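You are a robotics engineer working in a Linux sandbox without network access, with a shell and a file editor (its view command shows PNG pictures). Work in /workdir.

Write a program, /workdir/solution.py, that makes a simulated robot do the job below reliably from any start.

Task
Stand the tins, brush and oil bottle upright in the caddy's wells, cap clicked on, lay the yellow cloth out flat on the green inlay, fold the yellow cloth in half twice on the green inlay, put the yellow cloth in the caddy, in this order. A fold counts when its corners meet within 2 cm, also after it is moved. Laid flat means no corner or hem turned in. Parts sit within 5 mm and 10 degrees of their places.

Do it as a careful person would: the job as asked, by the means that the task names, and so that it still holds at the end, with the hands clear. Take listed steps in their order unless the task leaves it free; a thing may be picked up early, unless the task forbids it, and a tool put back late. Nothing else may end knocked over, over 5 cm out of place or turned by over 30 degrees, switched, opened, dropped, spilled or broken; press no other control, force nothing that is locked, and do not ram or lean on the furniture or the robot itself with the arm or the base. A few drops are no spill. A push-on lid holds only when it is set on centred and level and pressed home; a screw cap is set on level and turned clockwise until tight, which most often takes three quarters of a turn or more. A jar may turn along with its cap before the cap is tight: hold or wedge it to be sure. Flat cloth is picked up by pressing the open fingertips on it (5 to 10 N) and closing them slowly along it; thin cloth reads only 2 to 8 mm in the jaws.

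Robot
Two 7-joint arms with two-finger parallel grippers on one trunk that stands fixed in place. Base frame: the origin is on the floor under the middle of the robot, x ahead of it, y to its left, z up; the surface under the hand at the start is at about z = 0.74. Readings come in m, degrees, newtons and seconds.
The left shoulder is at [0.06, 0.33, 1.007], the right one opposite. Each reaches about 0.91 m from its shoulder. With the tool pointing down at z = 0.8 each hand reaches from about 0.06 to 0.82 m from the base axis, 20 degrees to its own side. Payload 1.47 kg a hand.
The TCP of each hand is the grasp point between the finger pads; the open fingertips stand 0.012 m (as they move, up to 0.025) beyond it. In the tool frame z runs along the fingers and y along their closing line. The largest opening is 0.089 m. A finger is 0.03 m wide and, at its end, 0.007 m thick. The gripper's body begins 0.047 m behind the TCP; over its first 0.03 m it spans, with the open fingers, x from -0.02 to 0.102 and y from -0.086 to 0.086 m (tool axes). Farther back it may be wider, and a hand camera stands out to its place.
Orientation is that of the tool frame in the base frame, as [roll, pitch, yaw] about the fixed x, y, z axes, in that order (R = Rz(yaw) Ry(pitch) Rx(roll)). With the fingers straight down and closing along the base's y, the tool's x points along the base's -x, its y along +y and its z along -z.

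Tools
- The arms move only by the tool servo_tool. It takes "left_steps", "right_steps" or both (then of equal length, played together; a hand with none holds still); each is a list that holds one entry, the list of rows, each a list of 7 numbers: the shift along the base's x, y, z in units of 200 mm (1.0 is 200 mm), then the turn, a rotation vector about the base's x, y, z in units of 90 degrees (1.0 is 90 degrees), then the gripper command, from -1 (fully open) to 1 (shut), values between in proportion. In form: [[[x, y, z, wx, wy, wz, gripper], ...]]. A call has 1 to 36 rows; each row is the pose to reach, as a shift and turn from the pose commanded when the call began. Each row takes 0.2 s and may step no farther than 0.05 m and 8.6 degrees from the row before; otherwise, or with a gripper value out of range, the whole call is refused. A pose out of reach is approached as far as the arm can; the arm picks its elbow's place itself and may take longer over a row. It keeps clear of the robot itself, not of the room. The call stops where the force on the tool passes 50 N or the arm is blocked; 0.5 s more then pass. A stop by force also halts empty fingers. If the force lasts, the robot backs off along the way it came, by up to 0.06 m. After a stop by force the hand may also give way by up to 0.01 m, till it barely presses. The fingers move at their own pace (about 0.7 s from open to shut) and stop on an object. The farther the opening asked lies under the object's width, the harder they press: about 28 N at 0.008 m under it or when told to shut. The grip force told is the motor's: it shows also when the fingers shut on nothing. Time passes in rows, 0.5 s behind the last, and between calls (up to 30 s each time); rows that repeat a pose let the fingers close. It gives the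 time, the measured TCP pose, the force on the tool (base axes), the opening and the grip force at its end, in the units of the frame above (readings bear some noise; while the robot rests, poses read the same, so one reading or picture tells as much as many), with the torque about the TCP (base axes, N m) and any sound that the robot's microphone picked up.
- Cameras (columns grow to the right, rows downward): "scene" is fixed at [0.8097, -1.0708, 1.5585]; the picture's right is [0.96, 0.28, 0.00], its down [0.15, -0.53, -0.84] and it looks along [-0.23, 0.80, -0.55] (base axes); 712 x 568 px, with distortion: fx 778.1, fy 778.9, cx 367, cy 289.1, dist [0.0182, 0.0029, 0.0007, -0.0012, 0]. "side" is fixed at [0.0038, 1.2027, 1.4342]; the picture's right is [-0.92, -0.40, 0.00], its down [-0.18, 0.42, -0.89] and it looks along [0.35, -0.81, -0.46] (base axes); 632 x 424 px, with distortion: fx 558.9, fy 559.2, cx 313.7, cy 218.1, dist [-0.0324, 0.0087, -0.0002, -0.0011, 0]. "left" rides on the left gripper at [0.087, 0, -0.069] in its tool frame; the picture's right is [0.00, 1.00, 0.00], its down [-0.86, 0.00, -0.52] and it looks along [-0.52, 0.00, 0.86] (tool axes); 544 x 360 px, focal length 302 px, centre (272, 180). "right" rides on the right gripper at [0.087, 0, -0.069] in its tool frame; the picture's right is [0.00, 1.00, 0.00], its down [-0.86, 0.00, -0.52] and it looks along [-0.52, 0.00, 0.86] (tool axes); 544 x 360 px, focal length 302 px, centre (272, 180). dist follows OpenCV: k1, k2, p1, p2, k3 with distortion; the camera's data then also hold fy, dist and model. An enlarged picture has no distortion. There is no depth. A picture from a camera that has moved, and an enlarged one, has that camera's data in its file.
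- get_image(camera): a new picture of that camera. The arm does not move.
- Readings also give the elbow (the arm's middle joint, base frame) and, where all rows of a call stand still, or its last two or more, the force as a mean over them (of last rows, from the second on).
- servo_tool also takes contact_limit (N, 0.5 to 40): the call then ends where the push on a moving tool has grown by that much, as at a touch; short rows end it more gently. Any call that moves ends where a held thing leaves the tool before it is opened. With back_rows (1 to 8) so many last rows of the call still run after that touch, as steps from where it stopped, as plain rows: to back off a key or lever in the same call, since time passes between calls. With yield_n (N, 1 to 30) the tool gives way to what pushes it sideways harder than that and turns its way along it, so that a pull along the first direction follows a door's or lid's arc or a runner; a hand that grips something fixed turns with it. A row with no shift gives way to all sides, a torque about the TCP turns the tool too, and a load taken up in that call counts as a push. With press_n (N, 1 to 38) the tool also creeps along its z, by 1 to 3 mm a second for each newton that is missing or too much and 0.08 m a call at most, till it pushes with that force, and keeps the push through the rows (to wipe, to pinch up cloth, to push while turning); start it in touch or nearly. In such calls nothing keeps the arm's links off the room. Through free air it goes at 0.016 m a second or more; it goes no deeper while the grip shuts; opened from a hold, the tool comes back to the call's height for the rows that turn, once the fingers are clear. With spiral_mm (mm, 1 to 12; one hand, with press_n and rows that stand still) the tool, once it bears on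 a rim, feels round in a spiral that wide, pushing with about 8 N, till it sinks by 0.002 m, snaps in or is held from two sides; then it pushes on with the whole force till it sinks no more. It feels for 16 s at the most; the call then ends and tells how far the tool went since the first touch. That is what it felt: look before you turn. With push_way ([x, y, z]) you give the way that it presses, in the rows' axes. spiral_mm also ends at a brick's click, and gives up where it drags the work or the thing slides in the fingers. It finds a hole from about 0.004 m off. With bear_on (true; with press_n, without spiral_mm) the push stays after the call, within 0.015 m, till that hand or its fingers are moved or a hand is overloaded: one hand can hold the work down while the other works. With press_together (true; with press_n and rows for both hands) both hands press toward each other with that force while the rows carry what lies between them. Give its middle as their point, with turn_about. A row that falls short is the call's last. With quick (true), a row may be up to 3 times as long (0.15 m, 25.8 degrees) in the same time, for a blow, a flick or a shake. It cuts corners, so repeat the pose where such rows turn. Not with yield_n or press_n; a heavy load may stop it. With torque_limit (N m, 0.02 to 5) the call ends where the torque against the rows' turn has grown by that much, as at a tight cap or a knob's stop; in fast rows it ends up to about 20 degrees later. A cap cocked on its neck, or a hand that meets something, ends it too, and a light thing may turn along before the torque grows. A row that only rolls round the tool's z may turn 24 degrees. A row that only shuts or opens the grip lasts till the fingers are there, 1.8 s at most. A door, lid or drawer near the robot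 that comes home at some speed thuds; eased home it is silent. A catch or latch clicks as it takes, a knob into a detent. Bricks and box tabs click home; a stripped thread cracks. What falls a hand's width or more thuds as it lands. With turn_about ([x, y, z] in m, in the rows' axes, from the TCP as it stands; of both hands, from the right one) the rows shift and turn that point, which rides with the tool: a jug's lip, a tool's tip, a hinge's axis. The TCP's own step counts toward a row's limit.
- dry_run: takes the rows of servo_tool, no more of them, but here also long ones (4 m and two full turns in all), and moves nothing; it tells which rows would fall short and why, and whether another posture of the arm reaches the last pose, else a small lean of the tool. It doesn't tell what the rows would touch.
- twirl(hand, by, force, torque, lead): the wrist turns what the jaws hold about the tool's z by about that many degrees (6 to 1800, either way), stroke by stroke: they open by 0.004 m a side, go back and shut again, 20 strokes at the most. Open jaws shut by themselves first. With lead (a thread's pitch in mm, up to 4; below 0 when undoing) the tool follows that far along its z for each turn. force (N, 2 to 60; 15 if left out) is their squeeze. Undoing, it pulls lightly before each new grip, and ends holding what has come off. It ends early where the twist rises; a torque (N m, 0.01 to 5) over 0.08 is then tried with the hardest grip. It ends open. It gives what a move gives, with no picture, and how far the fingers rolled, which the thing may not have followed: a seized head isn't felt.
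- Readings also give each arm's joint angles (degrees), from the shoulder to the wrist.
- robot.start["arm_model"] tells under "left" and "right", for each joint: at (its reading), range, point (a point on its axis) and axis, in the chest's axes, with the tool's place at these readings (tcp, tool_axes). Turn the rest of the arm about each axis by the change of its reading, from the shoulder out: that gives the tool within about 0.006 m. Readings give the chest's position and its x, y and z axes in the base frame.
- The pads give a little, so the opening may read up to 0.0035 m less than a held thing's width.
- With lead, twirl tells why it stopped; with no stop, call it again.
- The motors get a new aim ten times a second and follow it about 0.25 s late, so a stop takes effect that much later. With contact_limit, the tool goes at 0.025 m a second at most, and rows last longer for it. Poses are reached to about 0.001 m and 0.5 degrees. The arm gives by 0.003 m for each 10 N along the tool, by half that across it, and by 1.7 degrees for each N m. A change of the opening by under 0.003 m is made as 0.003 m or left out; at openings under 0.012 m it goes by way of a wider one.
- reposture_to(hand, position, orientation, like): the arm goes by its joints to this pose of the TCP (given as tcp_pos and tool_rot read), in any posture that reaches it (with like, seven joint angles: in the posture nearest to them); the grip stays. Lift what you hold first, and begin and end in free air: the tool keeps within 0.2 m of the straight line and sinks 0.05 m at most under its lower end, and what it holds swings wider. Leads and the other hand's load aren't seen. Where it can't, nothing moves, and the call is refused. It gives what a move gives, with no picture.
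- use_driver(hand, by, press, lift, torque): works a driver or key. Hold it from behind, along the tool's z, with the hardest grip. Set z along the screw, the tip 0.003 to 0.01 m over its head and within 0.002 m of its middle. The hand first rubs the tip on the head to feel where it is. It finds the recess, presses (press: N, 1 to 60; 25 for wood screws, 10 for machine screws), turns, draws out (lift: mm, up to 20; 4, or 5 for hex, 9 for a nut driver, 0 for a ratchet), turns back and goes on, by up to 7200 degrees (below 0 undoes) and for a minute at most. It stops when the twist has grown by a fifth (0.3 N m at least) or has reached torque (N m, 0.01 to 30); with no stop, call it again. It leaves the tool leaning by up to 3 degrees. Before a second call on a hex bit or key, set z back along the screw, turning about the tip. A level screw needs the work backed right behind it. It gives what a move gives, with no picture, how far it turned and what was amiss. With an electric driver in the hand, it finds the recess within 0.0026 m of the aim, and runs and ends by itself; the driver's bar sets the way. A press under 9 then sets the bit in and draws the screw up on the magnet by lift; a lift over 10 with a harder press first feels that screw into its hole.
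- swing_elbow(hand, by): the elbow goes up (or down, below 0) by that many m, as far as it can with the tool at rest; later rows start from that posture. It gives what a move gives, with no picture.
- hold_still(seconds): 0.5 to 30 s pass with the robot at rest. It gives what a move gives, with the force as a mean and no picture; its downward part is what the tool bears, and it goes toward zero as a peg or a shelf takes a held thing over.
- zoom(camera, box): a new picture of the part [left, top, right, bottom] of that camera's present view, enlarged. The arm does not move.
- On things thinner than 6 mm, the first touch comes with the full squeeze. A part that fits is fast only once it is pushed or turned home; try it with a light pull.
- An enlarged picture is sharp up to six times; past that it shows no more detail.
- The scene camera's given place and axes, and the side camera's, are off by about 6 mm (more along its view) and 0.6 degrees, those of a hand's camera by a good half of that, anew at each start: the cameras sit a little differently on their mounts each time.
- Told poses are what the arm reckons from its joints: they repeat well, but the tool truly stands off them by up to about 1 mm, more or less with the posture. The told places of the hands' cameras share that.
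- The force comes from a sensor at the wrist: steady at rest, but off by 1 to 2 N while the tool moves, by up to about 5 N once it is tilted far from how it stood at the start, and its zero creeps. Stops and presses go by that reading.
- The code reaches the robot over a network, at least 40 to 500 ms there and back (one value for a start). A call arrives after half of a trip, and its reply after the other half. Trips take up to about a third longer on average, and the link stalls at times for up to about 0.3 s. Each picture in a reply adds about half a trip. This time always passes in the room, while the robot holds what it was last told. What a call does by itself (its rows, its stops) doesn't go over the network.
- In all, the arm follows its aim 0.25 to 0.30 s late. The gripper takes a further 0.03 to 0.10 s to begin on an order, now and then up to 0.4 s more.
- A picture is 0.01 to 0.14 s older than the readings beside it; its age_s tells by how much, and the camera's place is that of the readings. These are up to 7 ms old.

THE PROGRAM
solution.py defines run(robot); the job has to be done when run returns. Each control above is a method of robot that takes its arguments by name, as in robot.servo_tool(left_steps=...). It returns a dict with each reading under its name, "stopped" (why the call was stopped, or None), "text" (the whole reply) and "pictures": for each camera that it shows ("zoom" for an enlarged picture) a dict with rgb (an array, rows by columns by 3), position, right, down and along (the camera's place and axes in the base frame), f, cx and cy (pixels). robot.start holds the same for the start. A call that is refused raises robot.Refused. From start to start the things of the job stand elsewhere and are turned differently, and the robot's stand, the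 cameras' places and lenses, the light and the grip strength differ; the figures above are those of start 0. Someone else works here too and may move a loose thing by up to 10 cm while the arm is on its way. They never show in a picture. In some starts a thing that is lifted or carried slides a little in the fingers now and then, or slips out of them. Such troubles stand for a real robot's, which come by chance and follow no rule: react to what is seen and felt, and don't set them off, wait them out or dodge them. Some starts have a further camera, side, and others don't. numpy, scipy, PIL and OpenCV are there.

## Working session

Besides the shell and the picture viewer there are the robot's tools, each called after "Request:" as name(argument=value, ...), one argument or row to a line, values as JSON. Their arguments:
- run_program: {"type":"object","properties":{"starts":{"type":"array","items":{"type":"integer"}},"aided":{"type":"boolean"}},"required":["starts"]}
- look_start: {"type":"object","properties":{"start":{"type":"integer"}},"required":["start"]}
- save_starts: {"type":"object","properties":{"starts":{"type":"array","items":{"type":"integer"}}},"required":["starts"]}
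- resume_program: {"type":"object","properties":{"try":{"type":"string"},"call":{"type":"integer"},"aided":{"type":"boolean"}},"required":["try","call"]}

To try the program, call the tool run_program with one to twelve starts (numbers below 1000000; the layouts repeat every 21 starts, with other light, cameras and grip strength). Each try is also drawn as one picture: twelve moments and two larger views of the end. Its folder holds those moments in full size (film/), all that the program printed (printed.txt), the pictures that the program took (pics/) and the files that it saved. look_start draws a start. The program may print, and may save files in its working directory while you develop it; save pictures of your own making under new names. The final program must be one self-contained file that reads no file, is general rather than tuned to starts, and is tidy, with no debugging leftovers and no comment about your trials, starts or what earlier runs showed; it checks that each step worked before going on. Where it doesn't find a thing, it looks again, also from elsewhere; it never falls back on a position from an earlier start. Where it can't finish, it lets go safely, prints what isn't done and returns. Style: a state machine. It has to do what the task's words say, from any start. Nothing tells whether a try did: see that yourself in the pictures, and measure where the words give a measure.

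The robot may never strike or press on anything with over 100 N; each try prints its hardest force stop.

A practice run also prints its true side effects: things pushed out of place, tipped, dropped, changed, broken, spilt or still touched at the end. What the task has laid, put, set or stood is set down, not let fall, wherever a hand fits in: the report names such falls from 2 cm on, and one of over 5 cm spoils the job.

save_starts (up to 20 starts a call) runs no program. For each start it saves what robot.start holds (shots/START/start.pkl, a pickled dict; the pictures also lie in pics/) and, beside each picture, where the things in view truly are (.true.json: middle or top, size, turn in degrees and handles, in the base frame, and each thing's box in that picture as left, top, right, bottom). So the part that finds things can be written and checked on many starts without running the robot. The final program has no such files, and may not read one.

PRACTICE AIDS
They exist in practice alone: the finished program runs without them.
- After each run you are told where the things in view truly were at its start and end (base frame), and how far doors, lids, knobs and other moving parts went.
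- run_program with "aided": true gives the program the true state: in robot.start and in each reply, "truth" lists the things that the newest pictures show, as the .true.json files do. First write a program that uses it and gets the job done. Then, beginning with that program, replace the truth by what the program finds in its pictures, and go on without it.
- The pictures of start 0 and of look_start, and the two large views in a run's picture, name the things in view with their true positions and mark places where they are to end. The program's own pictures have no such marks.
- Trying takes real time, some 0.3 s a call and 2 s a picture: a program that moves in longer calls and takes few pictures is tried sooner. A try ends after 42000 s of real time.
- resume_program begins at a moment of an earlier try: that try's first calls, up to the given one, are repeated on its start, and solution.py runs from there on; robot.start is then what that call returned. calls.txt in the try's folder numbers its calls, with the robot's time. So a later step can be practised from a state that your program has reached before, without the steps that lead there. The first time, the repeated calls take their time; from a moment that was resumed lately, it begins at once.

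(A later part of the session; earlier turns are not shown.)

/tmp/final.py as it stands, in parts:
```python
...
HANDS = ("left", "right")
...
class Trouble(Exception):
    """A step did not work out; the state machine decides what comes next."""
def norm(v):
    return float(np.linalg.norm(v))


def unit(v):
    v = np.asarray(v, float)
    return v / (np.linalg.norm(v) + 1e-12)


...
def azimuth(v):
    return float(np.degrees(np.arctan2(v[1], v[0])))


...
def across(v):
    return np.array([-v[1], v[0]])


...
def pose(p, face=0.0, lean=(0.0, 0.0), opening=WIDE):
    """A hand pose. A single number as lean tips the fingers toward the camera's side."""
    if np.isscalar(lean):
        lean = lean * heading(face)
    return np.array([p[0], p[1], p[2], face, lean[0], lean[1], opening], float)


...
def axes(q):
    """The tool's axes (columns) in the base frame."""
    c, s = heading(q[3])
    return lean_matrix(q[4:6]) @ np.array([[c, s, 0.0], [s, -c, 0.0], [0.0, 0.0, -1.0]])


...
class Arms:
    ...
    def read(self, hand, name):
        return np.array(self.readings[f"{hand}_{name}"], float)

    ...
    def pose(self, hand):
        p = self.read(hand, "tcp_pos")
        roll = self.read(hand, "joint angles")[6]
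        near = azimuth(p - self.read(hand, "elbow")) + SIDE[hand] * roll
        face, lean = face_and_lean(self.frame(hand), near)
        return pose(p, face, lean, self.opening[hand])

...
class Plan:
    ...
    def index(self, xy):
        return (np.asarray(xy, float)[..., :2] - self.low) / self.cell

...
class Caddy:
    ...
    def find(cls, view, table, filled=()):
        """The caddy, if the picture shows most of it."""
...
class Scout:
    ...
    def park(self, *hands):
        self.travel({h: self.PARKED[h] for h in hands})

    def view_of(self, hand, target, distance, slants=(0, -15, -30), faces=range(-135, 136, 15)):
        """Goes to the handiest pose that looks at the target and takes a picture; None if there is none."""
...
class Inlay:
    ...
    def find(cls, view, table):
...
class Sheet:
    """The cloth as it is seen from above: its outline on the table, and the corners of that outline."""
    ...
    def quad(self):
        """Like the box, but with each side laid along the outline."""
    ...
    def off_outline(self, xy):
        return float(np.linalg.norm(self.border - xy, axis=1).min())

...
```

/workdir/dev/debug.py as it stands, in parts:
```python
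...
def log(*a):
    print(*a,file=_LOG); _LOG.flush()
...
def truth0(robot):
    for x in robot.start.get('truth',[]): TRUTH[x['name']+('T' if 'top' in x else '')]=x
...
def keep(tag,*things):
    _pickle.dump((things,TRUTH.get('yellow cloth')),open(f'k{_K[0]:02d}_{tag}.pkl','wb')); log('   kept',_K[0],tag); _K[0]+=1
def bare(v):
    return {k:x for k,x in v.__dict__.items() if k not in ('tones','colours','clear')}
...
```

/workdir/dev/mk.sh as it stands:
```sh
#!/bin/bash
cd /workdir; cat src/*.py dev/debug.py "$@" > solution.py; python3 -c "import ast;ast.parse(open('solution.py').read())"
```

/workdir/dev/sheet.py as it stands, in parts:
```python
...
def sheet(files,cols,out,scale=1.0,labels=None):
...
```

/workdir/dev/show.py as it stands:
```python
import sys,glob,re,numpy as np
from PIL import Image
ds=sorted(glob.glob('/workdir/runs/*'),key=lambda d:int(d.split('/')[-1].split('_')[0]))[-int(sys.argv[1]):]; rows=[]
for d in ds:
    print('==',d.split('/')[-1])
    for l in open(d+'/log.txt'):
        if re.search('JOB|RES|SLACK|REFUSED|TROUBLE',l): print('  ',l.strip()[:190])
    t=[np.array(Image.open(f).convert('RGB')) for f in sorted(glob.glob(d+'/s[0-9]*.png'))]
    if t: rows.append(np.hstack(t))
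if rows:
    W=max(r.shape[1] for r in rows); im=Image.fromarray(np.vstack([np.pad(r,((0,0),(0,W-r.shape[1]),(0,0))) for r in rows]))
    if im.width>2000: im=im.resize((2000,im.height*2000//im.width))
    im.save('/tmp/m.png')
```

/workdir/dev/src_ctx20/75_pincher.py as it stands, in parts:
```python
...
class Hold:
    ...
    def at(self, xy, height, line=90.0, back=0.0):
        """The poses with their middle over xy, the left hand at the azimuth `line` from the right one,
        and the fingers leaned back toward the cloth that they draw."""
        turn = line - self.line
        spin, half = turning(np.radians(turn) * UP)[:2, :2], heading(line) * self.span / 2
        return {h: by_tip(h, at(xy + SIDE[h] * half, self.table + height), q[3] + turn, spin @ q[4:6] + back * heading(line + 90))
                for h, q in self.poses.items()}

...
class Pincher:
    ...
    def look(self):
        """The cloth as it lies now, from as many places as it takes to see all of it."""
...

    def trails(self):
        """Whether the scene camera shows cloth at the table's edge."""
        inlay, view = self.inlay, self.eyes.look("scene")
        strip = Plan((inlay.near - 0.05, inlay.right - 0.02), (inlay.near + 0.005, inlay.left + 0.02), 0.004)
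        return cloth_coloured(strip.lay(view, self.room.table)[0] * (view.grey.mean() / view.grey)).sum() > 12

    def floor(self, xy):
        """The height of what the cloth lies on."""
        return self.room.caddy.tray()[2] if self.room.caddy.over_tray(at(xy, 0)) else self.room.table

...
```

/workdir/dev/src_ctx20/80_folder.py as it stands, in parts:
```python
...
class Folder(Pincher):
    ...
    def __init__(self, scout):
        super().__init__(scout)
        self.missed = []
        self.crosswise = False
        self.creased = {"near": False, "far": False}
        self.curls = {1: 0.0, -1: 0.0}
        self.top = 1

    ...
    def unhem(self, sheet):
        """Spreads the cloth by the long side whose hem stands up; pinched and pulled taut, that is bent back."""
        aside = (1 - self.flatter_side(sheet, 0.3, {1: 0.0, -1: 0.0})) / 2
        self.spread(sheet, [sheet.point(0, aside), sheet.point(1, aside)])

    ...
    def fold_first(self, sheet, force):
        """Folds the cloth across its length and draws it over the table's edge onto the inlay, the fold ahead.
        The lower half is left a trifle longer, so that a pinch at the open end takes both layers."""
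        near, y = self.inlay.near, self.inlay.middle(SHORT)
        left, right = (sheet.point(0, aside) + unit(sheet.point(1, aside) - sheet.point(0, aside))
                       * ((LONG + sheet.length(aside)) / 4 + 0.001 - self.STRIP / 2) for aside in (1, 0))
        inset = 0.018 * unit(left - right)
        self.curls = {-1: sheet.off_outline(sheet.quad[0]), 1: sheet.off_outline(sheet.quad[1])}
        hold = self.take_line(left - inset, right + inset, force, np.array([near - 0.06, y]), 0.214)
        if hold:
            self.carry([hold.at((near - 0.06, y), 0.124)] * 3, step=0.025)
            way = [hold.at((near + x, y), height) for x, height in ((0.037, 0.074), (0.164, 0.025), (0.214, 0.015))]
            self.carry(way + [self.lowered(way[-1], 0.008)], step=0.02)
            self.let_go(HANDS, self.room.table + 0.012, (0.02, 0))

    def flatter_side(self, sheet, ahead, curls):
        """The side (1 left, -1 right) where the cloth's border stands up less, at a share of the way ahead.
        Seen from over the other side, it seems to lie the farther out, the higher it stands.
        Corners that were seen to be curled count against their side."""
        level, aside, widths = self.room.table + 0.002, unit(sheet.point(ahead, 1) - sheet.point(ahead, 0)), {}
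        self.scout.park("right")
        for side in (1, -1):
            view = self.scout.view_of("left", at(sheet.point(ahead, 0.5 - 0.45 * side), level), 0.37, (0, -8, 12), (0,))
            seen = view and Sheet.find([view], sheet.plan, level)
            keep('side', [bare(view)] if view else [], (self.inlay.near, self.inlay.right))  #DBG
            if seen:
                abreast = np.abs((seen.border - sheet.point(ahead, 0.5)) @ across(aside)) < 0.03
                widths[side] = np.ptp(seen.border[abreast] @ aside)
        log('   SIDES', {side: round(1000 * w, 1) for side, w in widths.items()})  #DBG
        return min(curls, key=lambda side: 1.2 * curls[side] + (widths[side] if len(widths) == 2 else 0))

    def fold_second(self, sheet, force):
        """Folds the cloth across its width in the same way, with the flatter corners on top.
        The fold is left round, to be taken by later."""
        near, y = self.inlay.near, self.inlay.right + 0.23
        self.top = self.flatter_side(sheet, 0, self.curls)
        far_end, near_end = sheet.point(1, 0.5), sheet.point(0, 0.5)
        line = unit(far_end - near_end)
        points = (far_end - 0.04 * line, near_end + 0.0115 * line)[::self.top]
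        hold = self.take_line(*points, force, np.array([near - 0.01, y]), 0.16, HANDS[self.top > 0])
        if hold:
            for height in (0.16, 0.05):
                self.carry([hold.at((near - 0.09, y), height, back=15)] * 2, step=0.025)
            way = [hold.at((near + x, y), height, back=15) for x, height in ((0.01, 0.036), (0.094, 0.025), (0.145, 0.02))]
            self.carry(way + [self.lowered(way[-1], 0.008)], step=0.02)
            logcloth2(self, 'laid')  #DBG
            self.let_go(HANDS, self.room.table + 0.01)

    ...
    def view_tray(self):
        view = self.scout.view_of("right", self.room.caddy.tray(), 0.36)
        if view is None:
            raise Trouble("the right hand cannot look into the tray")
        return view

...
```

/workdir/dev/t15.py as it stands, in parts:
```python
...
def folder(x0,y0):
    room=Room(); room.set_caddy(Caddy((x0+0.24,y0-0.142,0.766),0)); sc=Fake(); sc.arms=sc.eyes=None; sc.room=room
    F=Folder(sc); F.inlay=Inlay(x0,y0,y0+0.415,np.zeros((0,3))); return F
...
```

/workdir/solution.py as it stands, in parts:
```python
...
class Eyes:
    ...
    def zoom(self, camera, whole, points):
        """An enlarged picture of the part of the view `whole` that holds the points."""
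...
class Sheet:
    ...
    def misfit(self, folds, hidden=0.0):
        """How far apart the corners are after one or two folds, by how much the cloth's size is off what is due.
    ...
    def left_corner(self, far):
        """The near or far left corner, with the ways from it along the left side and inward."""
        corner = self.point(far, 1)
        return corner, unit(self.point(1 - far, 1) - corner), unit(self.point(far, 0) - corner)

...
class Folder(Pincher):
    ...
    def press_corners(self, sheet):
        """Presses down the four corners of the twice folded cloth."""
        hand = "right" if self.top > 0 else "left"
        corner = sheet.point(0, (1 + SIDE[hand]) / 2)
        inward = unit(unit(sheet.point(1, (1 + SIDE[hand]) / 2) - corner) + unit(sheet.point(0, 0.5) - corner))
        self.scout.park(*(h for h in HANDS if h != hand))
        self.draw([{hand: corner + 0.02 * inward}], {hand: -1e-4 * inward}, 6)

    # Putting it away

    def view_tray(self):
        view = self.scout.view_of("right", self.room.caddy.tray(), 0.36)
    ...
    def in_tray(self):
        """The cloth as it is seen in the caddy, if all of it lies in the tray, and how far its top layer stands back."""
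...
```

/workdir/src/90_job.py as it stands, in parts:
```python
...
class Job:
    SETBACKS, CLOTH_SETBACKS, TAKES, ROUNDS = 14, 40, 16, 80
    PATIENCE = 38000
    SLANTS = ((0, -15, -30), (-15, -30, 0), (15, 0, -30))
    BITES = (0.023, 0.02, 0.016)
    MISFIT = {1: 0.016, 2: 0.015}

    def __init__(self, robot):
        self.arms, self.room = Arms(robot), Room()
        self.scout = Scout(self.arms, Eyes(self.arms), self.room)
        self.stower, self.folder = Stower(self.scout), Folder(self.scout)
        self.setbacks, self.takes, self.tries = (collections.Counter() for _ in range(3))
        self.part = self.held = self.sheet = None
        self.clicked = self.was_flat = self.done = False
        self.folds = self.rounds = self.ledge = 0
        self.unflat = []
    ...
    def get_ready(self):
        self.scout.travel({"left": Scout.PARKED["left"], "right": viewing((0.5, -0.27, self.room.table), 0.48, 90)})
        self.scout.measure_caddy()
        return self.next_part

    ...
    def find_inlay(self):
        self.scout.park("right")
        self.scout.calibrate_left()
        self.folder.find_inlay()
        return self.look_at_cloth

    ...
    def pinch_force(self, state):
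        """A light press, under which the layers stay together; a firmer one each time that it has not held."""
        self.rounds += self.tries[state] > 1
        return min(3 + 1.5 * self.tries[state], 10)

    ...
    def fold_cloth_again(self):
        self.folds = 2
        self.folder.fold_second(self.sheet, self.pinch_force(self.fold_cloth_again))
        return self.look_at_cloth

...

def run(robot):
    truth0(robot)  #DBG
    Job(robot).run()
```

View /tmp/a.png

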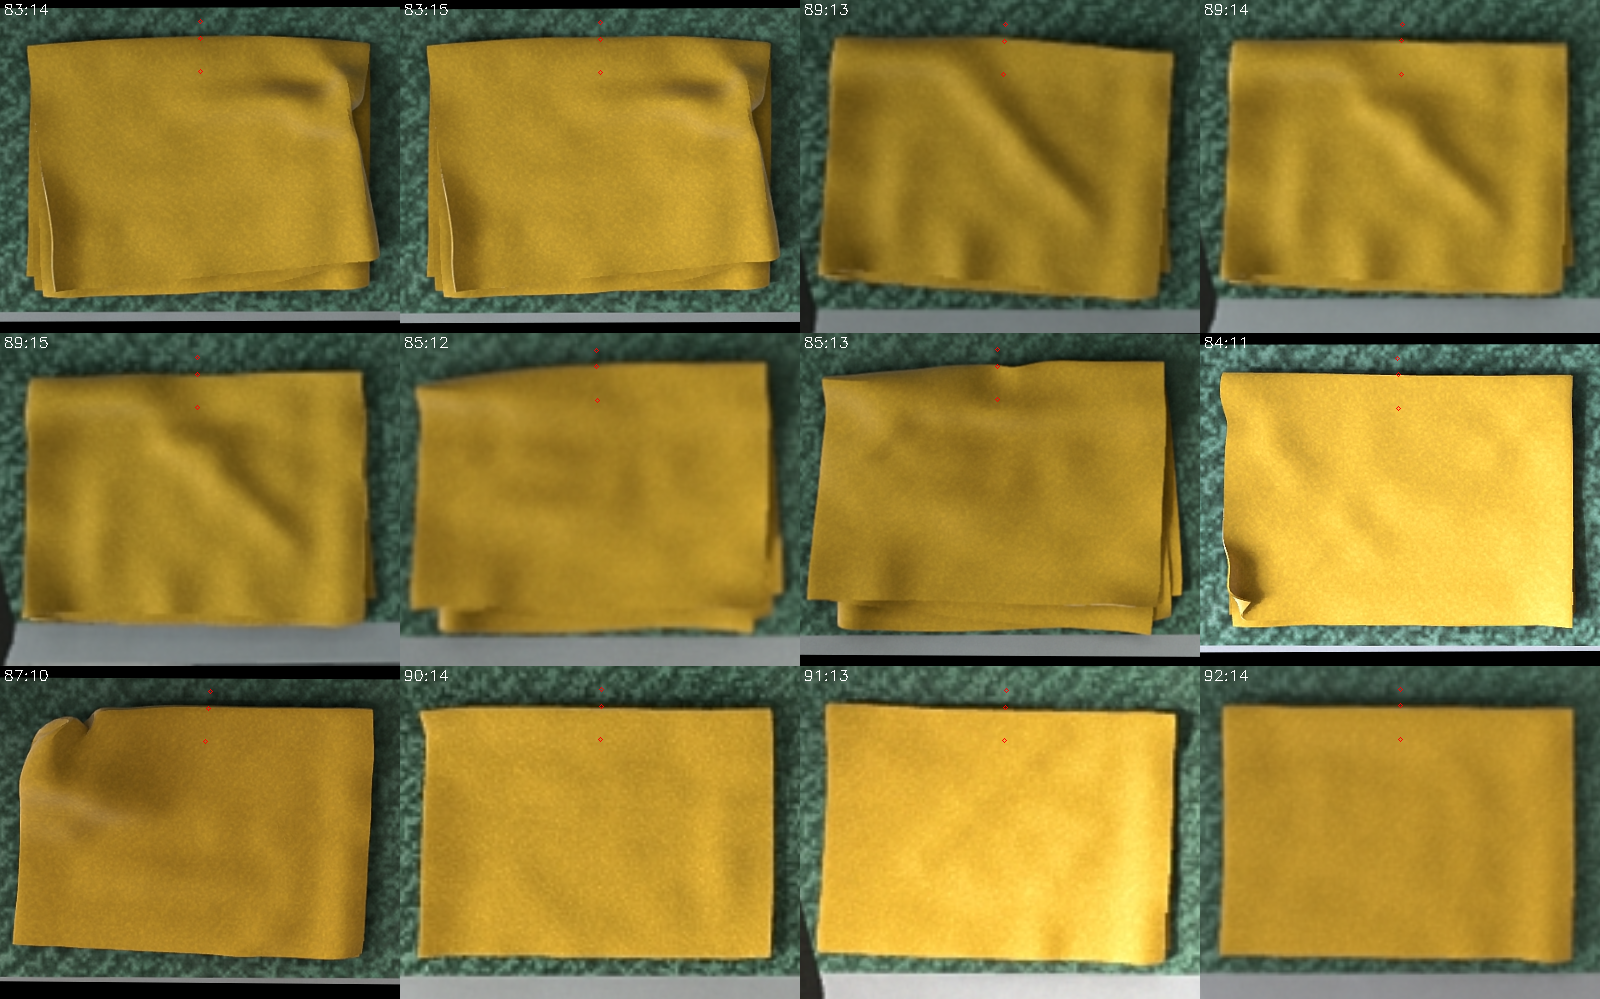

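```bash
cd /workdir && python3 - <<'E'
def sub(f,a,b):
    s=open(f).read(); assert s.count(a)==1,(f,a,s.count(a)); open(f,'w').write(s.replace(a,b))
f='src/80_folder.py'; s=open(f).read()
i,j=s.index('    def flatter_side('),s.index('    def fold_second(')
open(f,'w').write(s[:i]+s[j:])
sub(f,'''        self.curls = {1: 0.0, -1: 0.0}
''','')
sub(f,'''        self.curls = {-1: sheet.off_outline(sheet.quad[0]), 1: sheet.off_outline(sheet.quad[1])}
''','')
sub(f,'''        aside = (1 - self.flatter_side(sheet, 0.3, {1: 0.0, -1: 0.0})) / 2
''','''        aside = np.argmax(self.rises(sheet, 0.3))
''')
sub(f,'''    def fold_second(self, sheet, force):
        """Folds the cloth across its width in the same way, with the flatter corners on top.
        The fold is left round, to be taken by later."""
        near, y = self.inlay.near, self.inlay.right + 0.23
        self.top = self.flatter_side(sheet, 0, self.curls)
''','''    def fold_second(self, sheet, top, force):
        """Folds the cloth across its width in the same way, with its left (1) or right (-1) half on top.
        The fold is left round, to be taken by later."""
        near, y, self.top = self.inlay.near, self.inlay.right + 0.23, top
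''')
sub('src/75_pincher.py','''    def trails(self):''','''    def rise(self, hand, sheet, spot, outward):
        """How high the cloth's border stands up near a spot: seen from low over the other side,
        it seems to lie the farther out, the higher it stands."""
        point = at(spot, self.floor(sheet.middle) + 0.002)
        view = self.scout.view_of(hand, point, 0.36, (62, 54), azimuth(-outward) + np.array([0, 15, -15]))
        seen = view and Sheet.find([view], sheet.plan, point[2])
        keep('low', [bare(view)] if view else [], (spot, outward))  #DBG
        if not seen:
            raise Trouble("the cloth was not seen from low down")
        low, steep = ((s.border[np.abs((s.border - spot) @ across(outward)) < 0.035] @ outward).max() for s in (seen, sheet))
        ray = point - view.position
        logrise((low - steep) / (ray[:2] @ outward / -ray[2] - 0.25), spot, point[2], view)  #DBG
        return (low - steep) / (ray[:2] @ outward / -ray[2] - 0.25)

    def rises(self, sheet, ahead):
        """How high the cloth's right and left border stand up, at a share of the way ahead."""
        self.scout.park("right")
        spots = [sheet.point(ahead, aside) for aside in (0, 1)]
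        return [self.rise("left", sheet, spot, unit(spot - sheet.point(ahead, 0.5))) for spot in spots]

    def trails(self):''')
sub('src/90_job.py','''        self.folds = 2
        self.folder.fold_second(self.sheet, self.pinch_force(self.fold_cloth_again))
''','''        """Folds it with the flatter corners on top, unless corners stand up too far to meet."""
        right, left = self.folder.rises(self.sheet, 0)
        if max(right, left) > self.RISE:
            self.folds = 0
            return self.spread_cloth
        self.folds = 2
        self.folder.fold_second(self.sheet, 1 if left < right else -1, self.pinch_force(self.fold_cloth_again))
''')
sub('src/90_job.py','''    MISFIT = {1: 0.016, 2: 0.015}
''','''    MISFIT = {1: 0.016, 2: 0.015}
    RISE = 0.015
''')
open('dev/debug.py','a').write('''
def logrise(r,spot,level,view):
    t=TRUTH.get('yellow cloth'); s=''
    if t:
        c=np.array(t['own_corners']); c=c[np.linalg.norm(c[:,:2]-spot,axis=1)<0.05]; s=((c-at(spot,level))*1000).round().astype(int).tolist()
    log('   RISE',round(r*1000,1),'truth',s,'slant',round(np.degrees(np.arccos(-view.axes[2,2]))))
''')
open('dev/lab19.py','w').write('''
def run(robot):
    truth0(robot); J=Job(robot); J.get_ready(); J.find_inlay(); F=J.folder; S=F.look(); o=np.array([F.inlay.near,F.inlay.right]); ims=[]
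    for hand,spot,out in (('left',o+(0.025,0.047),(0,-1)),('left',o+(0.025,0.345),(0,1)),('right',J.room.caddy.point(-0.1,0.115)[:2],(0,1)),('right',J.room.caddy.point(0.1,0.115)[:2],(0,1))):
        if hand=='right' and len(ims)==2: J.scout.park('left'); F.view_tray()
        v=J.scout.view_of(hand,at(spot,0.742),0.36,(62,54),azimuth(-np.array(out))+np.array([0,15,-15]))
        log('RES',hand,v and round(np.degrees(np.arccos(-v.axes[2,2]))),J.arms.pose(hand).round(2),J.arms.read(hand,'elbow'))
        ims.append(v.rgb[::2,::2] if v else np.zeros((180,272,3),np.uint8))
        cv2.imwrite(f's{len(ims)}.png',np.vstack([ims[-1],cv2.resize(J.scout.eyes.look('scene').rgb,(272,217))])[...,::-1])
    log('RES',F.rises(S,0.5))
    J.scout.park(*HANDS)
''')
E
dev/mk.sh dev/lab19.py
```

```text
(no output)
```

Request:
run_program(
  starts=[9,15,19,11],
  aided=true,
)

```text
start 9: the program ran to its end; ended at 99 s after 49 calls; force stops 0; side effects: none; picture: runs/121_start9/film.png
truly, at the start (base frame, m): polish tin middle [0.358, -0.185, 0.762], turned -168.0 degrees; wax tin middle [0.33, -0.364, 0.762], turned 113.0 degrees; oil bottle middle [0.333, -0.301, 0.782], turned 73.0 degrees; dusting brush middle [0.463, -0.07, 0.748], turned 13.0 degrees; black bottle cap middle [0.326, -0.44, 0.749], turned 136.0 degrees; yellow cloth middle [0.486, 0.041, 0.757], its own corners [[0.405, 0.061, 0.741], [0.372, 0.008, 0.762], [0.581, -0.027, 0.741], [0.606, 0.154, 0.742]], 31% lying open; green inlay top [0.588, 0.227, 0.74], turned -90.0 degrees; caddy top [0.548, -0.238, 0.745], turned -90.0 degrees; caddy middle [0.548, -0.27, 0.753], turned -90.0 degrees
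truly, at the end (base frame, m): polish tin middle [0.358, -0.185, 0.762], turned -168.0 degrees; wax tin middle [0.33, -0.364, 0.762], turned 113.0 degrees; oil bottle middle [0.333, -0.301, 0.782], turned 73.0 degrees; dusting brush middle [0.463, -0.07, 0.748], turned 13.0 degrees; black bottle cap middle [0.326, -0.44, 0.749], turned 136.0 degrees; yellow cloth middle [0.486, 0.041, 0.757], its own corners [[0.405, 0.061, 0.741], [0.372, 0.008, 0.762], [0.581, -0.027, 0.741], [0.606, 0.154, 0.742]], 31% lying open; green inlay top [0.588, 0.227, 0.74], turned -90.0 degrees; caddy top [0.548, -0.238, 0.745], turned -90.0 degrees; blue t-shirt middle [0.495, 0.382, 0.762], its own corners (two of the hem, then the upper outer ends) [[0.444, 0.359, 0.743], [0.499, 0.388, 0.742], [0.527, 0.32, 0.741], [0.451, 0.497, 0.741]], the middle of its top edge [0.54, 0.417, 0.742], 22% lying open; caddy middle [0.548, -0.27, 0.753], turned -90.0 degrees

start 15: the program crashed; ended at 93 s after 46 calls; force stops 0; side effects: none; picture: runs/121_start15/film.png
truly, at the start (base frame, m): polish tin middle [0.492, -0.148, 0.762], turned 144.0 degrees; wax tin middle [0.476, -0.256, 0.762], turned 124.0 degrees; oil bottle middle [0.539, -0.287, 0.782], turned -90.0 degrees; dusting brush middle [0.614, -0.024, 0.748], turned -13.0 degrees; black bottle cap middle [0.487, -0.362, 0.749], turned -146.0 degrees; yellow cloth middle [0.659, 0.06, 0.761], its own corners [[0.604, 0.106, 0.741], [0.542, 0.06, 0.757], [0.719, -0.008, 0.741], [0.669, 0.098, 0.773]], 19% lying open; green inlay top [0.738, 0.277, 0.74], turned -90.0 degrees; caddy top [0.698, -0.188, 0.745], turned -90.0 degrees; caddy middle [0.698, -0.22, 0.753], turned -90.0 degrees
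truly, at the end (base frame, m): polish tin middle [0.492, -0.148, 0.762], turned 144.0 degrees; wax tin middle [0.476, -0.256, 0.762], turned 124.0 degrees; oil bottle middle [0.539, -0.287, 0.782], turned -90.0 degrees; dusting brush middle [0.614, -0.024, 0.748], turned -13.0 degrees; black bottle cap middle [0.487, -0.362, 0.749], turned -146.0 degrees; yellow cloth middle [0.659, 0.06, 0.761], its own corners [[0.604, 0.106, 0.741], [0.542, 0.06, 0.757], [0.719, -0.008, 0.741], [0.669, 0.098, 0.773]], 19% lying open; green inlay top [0.738, 0.277, 0.74], turned -90.0 degrees; caddy top [0.698, -0.188, 0.745], turned -90.0 degrees; blue t-shirt middle [0.645, 0.432, 0.762], its own corners (two of the hem, then the upper outer ends) [[0.594, 0.409, 0.743], [0.649, 0.438, 0.742], [0.677, 0.37, 0.741], [0.601, 0.547, 0.741]], the middle of its top edge [0.69, 0.467, 0.742], 22% lying open
Traceback (most recent call last):
  File "solution.py", line 2692, in run
    log('RES',F.rises(S,0.5))
              ~~~~~~~^^^^^^^
  File "solution.py", line 1820, in rises
    return [self.rise("left", sheet, spot, unit(spot - sheet.point(ahead, 0.5))) for spot in spots]
            ~~~~~~~~~^^^^^^^^^^^^^^^^^^^^^^^^^^^^^^^^^^^^^^^^^^^^^^^^^^^^^^^^^^^
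  File "solution.py", line 1810, in rise
    raise Trouble("the cloth was not seen from low down")
<run_path>.Trouble: the cloth was not seen from low down

start 19: the program crashed; ended at 87 s after 45 calls; force stops 0; side effects: none; picture: runs/121_start19/film.png
truly, at the start (base frame, m): polish tin middle [0.464, -0.136, 0.762], turned 93.0 degrees; wax tin middle [0.46, -0.286, 0.762], turned -29.0 degrees; oil bottle middle [0.473, -0.216, 0.782], turned 96.0 degrees; dusting brush middle [0.461, -0.002, 0.748], turned -1.0 degrees; black bottle cap middle [0.403, -0.15, 0.749], turned -163.0 degrees; yellow cloth middle [0.662, 0.104, 0.763], its own corners [[0.605, 0.138, 0.741], [0.547, 0.096, 0.749], [0.746, 0.033, 0.743], [0.708, 0.202, 0.744]], 19% lying open; green inlay top [0.688, 0.327, 0.74], turned -90.0 degrees; caddy top [0.648, -0.138, 0.745], turned -90.0 degrees; caddy middle [0.648, -0.17, 0.753], turned -90.0 degrees
truly, at the end (base frame, m): polish tin middle [0.464, -0.136, 0.762], turned 93.0 degrees; wax tin middle [0.46, -0.286, 0.762], turned -29.0 degrees; oil bottle middle [0.473, -0.216, 0.782], turned 96.0 degrees; dusting brush middle [0.461, -0.002, 0.748], turned -1.0 degrees; black bottle cap middle [0.403, -0.15, 0.749], turned -163.0 degrees; yellow cloth middle [0.662, 0.104, 0.763], its own corners [[0.605, 0.138, 0.741], [0.547, 0.096, 0.749], [0.746, 0.033, 0.743], [0.708, 0.202, 0.744]], 19% lying open; green inlay top [0.688, 0.327, 0.74], turned -90.0 degrees; caddy top [0.648, -0.138, 0.745], turned -90.0 degrees; blue t-shirt middle [0.594, 0.482, 0.762], its own corners (two of the hem, then the upper outer ends) [[0.544, 0.459, 0.743], [0.599, 0.488, 0.742], [0.627, 0.42, 0.741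], [0.551, 0.597, 0.741]], the middle of its top edge [0.64, 0.517, 0.742], 22% lying open
Traceback (most recent call last):
  File "solution.py", line 2692, in run
    log('RES',F.rises(S,0.5))
              ~~~~~~~^^^^^^^
  File "solution.py", line 1820, in rises
    return [self.rise("left", sheet, spot, unit(spot - sheet.point(ahead, 0.5))) for spot in spots]
            ~~~~~~~~~^^^^^^^^^^^^^^^^^^^^^^^^^^^^^^^^^^^^^^^^^^^^^^^^^^^^^^^^^^^
  File "solution.py", line 1810, in rise
    raise Trouble("the cloth was not seen from low down")
<run_path>.Trouble: the cloth was not seen from low down

start 11: the program crashed; ended at 84 s after 47 calls; force stops 0; side effects: none; picture: runs/121_start11/film.png
truly, at the start (base frame, m): polish tin middle [0.525, -0.227, 0.762], turned -102.0 degrees; wax tin middle [0.493, -0.313, 0.762], turned 132.0 degrees; oil bottle middle [0.501, -0.389, 0.782], turned -81.0 degrees; dusting brush middle [0.632, -0.111, 0.748], turned -24.0 degrees; black bottle cap middle [0.548, -0.379, 0.749], turned -19.0 degrees; yellow cloth middle [0.71, 0.01, 0.758], its own corners [[0.659, 0.048, 0.741], [0.607, 0.021, 0.768], [0.769, -0.113, 0.742], [0.78, 0.117, 0.744]], 26% lying open; green inlay top [0.738, 0.177, 0.74], turned -90.0 degrees; caddy top [0.698, -0.288, 0.745], turned -90.0 degrees; caddy middle [0.698, -0.32, 0.753], turned -90.0 degrees
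truly, at the end (base frame, m): polish tin middle [0.525, -0.227, 0.762], turned -102.0 degrees; wax tin middle [0.493, -0.313, 0.762], turned 132.0 degrees; oil bottle middle [0.501, -0.389, 0.782], turned -81.0 degrees; dusting brush middle [0.632, -0.111, 0.748], turned -24.0 degrees; black bottle cap middle [0.548, -0.379, 0.749], turned -19.0 degrees; yellow cloth middle [0.71, 0.01, 0.758], its own corners [[0.659, 0.048, 0.741], [0.607, 0.021, 0.768], [0.769, -0.113, 0.742], [0.78, 0.117, 0.744]], 26% lying open; green inlay top [0.738, 0.177, 0.74], turned -90.0 degrees; caddy top [0.698, -0.288, 0.745], turned -90.0 degrees; blue t-shirt middle [0.645, 0.332, 0.762], its own corners (two of the hem, then the upper outer ends) [[0.594, 0.309, 0.743], [0.649, 0.338, 0.742], [0.677, 0.27, 0.741], [0.601, 0.447, 0.741]], the middle of its top edge [0.69, 0.367, 0.742], 22% lying open
Traceback (most recent call last):
  File "solution.py", line 2692, in run
    log('RES',F.rises(S,0.5))
              ~~~~~~~^^^^^^^
  File "solution.py", line 1820, in rises
    return [self.rise("left", sheet, spot, unit(spot - sheet.point(ahead, 0.5))) for spot in spots]
            ~~~~~~~~~^^^^^^^^^^^^^^^^^^^^^^^^^^^^^^^^^^^^^^^^^^^^^^^^^^^^^^^^^^^
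  File "solution.py", line 1810, in rise
    raise Trouble("the cloth was not seen from low down")
<run_path>.Trouble: the cloth was not seen from low down
```

```bash
cd /workdir; python3 dev/show.py 4; grep -h RISE runs/121_*/log.txt
```

```text
== 121_start19
   RES left 62 [  0.49   0.22   0.9   75.08  -7.69 -29.93   0.09] [0.1368 0.3269 1.2948]
   RES left 62 [ 3.8000e-01  1.1000e-01  9.0000e-01 -1.0497e+02  7.8400e+00  2.9680e+01
   RES right 62 [  0.55  -0.26   0.9  -89.89  -0.42  30.9    0.09] [ 0.1731 -0.3     1.2808]
   RES right 62 [ 6.900e-01 -2.600e-01  9.000e-01 -1.053e+02  8.230e+00  3.009e+01
== 121_start11
   RES left 62 [ 5.400e-01  7.000e-02  9.000e-01  7.483e+01 -8.080e+00 -3.014e+01
   RES left 62 [ 4.3000e-01 -4.0000e-02  9.0000e-01 -1.0522e+02  7.8800e+00  2.9980e+01
   RES right 62 [ 5.4000e-01 -4.1000e-01  9.0000e-01 -1.0477e+02  7.6900e+00  2.9510e+01
   RES right 62 [ 7.4000e-01 -4.1000e-01  9.0000e-01 -1.0507e+02  7.9500e+00  2.9860e+01
== 121_start9
   RES left 62 [  0.38   0.12   0.9   75.17  -8.02 -29.94   0.09] [0.056  0.3239 1.3048]
   RES left 62 [ 2.8000e-01  2.0000e-02  9.0000e-01 -1.0523e+02  8.2800e+00  3.0080e+01
   RES right 62 [ 4.500e-01 -3.600e-01  9.000e-01 -9.013e+01  1.600e-01  3.090e+01
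   RES right 62 [  0.65  -0.36   0.9  -89.97  -0.1   30.8    0.09] [ 0.2799 -0.296   1.204 ]
   RES [np.float64(0.03722802849321109), np.float64(-0.00016643402975940975)]
== 121_start15
   RES left 62 [  0.54   0.17   0.9   74.88  -7.82 -30.     0.09] [0.183  0.3381 1.278 ]
   RES left 62 [ 4.3000e-01  7.0000e-02  9.0000e-01 -1.0485e+02  8.0500e+00  2.9630e+01
   RES right 62 [  0.6   -0.31   0.9  -90.     0.    30.9    0.09] [ 0.206  -0.3871  1.26  ]
   RES right 62 [ 7.4000e-01 -3.0000e-01  9.0000e-01 -1.0504e+02  7.8200e+00  2.9790e+01
   RISE 41.8 truth [] slant 62
   RISE 100.1 truth [] slant 62
   RISE 37.2 truth [] slant 62
   RISE -0.2 truth [] slant 62
```

View /tmp/m.png

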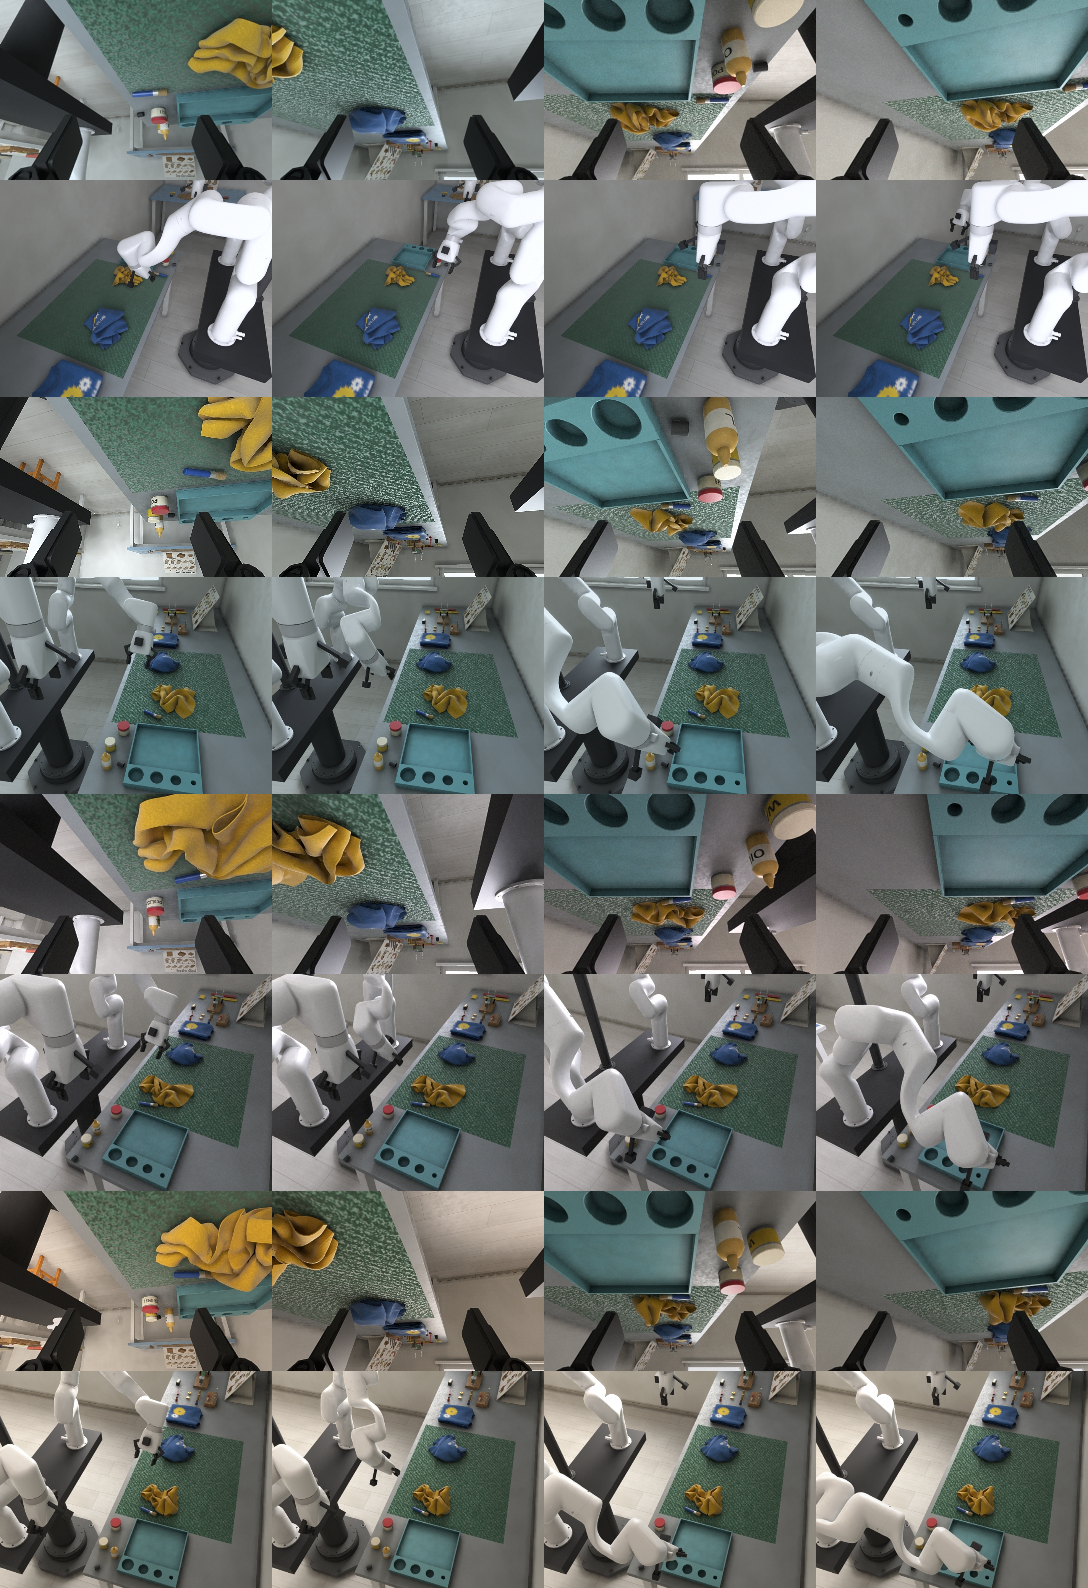

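```bash
cd /workdir && grep -h -B3 -A1 "kept.*low" runs/121_start15/log.txt | cut -c1-170 | tail -12; python3 - <<'E'
def sub(f,a,b):
    s=open(f).read(); assert s.count(a)==1,(f,a,s.count(a)); open(f,'w').write(s.replace(a,b))
f='src/75_pincher.py'
sub(f,'''        self.scout.park("right")
        spots = [sheet.point(ahead, aside) for aside in (0, 1)]
        return [self.rise("left", sheet, spot, unit(spot - sheet.point(ahead, 0.5))) for spot in spots]
''','''        spots = [sheet.point(ahead, aside) for aside in (0, 1)]
        return [self.rise(hand, sheet, spot, unit(spot - sheet.point(ahead, 0.5))) for hand, spot in zip(HANDS, spots)]
''')
sub(f,'''        view = self.scout.view_of(hand, point, 0.36, (62, 54), azimuth(-outward) + np.array([0, 15, -15]))
        seen = view and Sheet.find([view], sheet.plan, point[2])
        keep('low', [bare(view)] if view else [], (spot, outward))  #DBG
''','''        self.scout.park(*(h for h in HANDS if h != hand))
        view = self.scout.view_of(hand, point, 0.36, (62, 54), azimuth(-outward) + np.array([0, 15, -15]))
        seen = view and Sheet.find([view], sheet.plan, point[2])
        keep('low', [bare(v) for v in (view, self.eyes.zoom(hand, view, point + 0.06 * np.vstack([np.eye(3), -np.eye(3)])))] if view else [], (spot, outward))  #DBG
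        self.scout.park(hand)
''')
open('dev/lab20.py','w').write('''
Job.PATIENCE=4200
Job.MISFIT={1:0.016,2:0.018}
def _chk(self):
    F=self.folder; self.sheet,self.ledge=F.in_tray()
    n=self.tries[self.smooth_cloth]; fit=1
    if self.sheet is not None:
        fit=self.sheet.misfit(2,0.01); corner,along,inward=self.sheet.left_corner(F.top<0); V=F.eyes.look('right')
        keep('corner',[bare(V),bare(F.eyes.zoom('right',V,at(corner+0.025*along+0.015*inward,0.749)+0.05*np.vstack([np.eye(3)[:2],-np.eye(3)[:2]])))],(corner,along,inward))
        log('   TRAYFIT',round(1000*fit,1),'ledge',round(1000*self.ledge,1))
        F.rise('right',self.sheet,corner,-inward)
    if fit<0.02 and self.ledge>0.009 and n<3: return self.smooth_cloth
    self.folds=0
    return self.look_at_cloth
Job.check_cloth=_chk
def run(robot):
    truth0(robot); J=Job(robot); J.run(); print('rounds',J.rounds,int(time.monotonic()-J.began))
''')
E
dev/mk.sh dev/lab20.py; python3 -m pyflakes solution.py 2>&1 | head
```

```text
   posture right [-25.2 -34.8  11.1 128.8   6.4  85.5 -16.3] [-0.0489 -0.268   1.2769] 0.042
#45 servo_tool t=92.3 real3  n18 L[0.6398, 0.2093, 0.8947][93, 2, -31] F[0.4, -0.3, -0.5] w0.0888 g0.1
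#46 get_image t=None real0 {'camera': 'left'}
   kept 1 low
   RISE 100.1 truth [] slant 62
   kept 2 low
python3.13: No module named pyflakes
```

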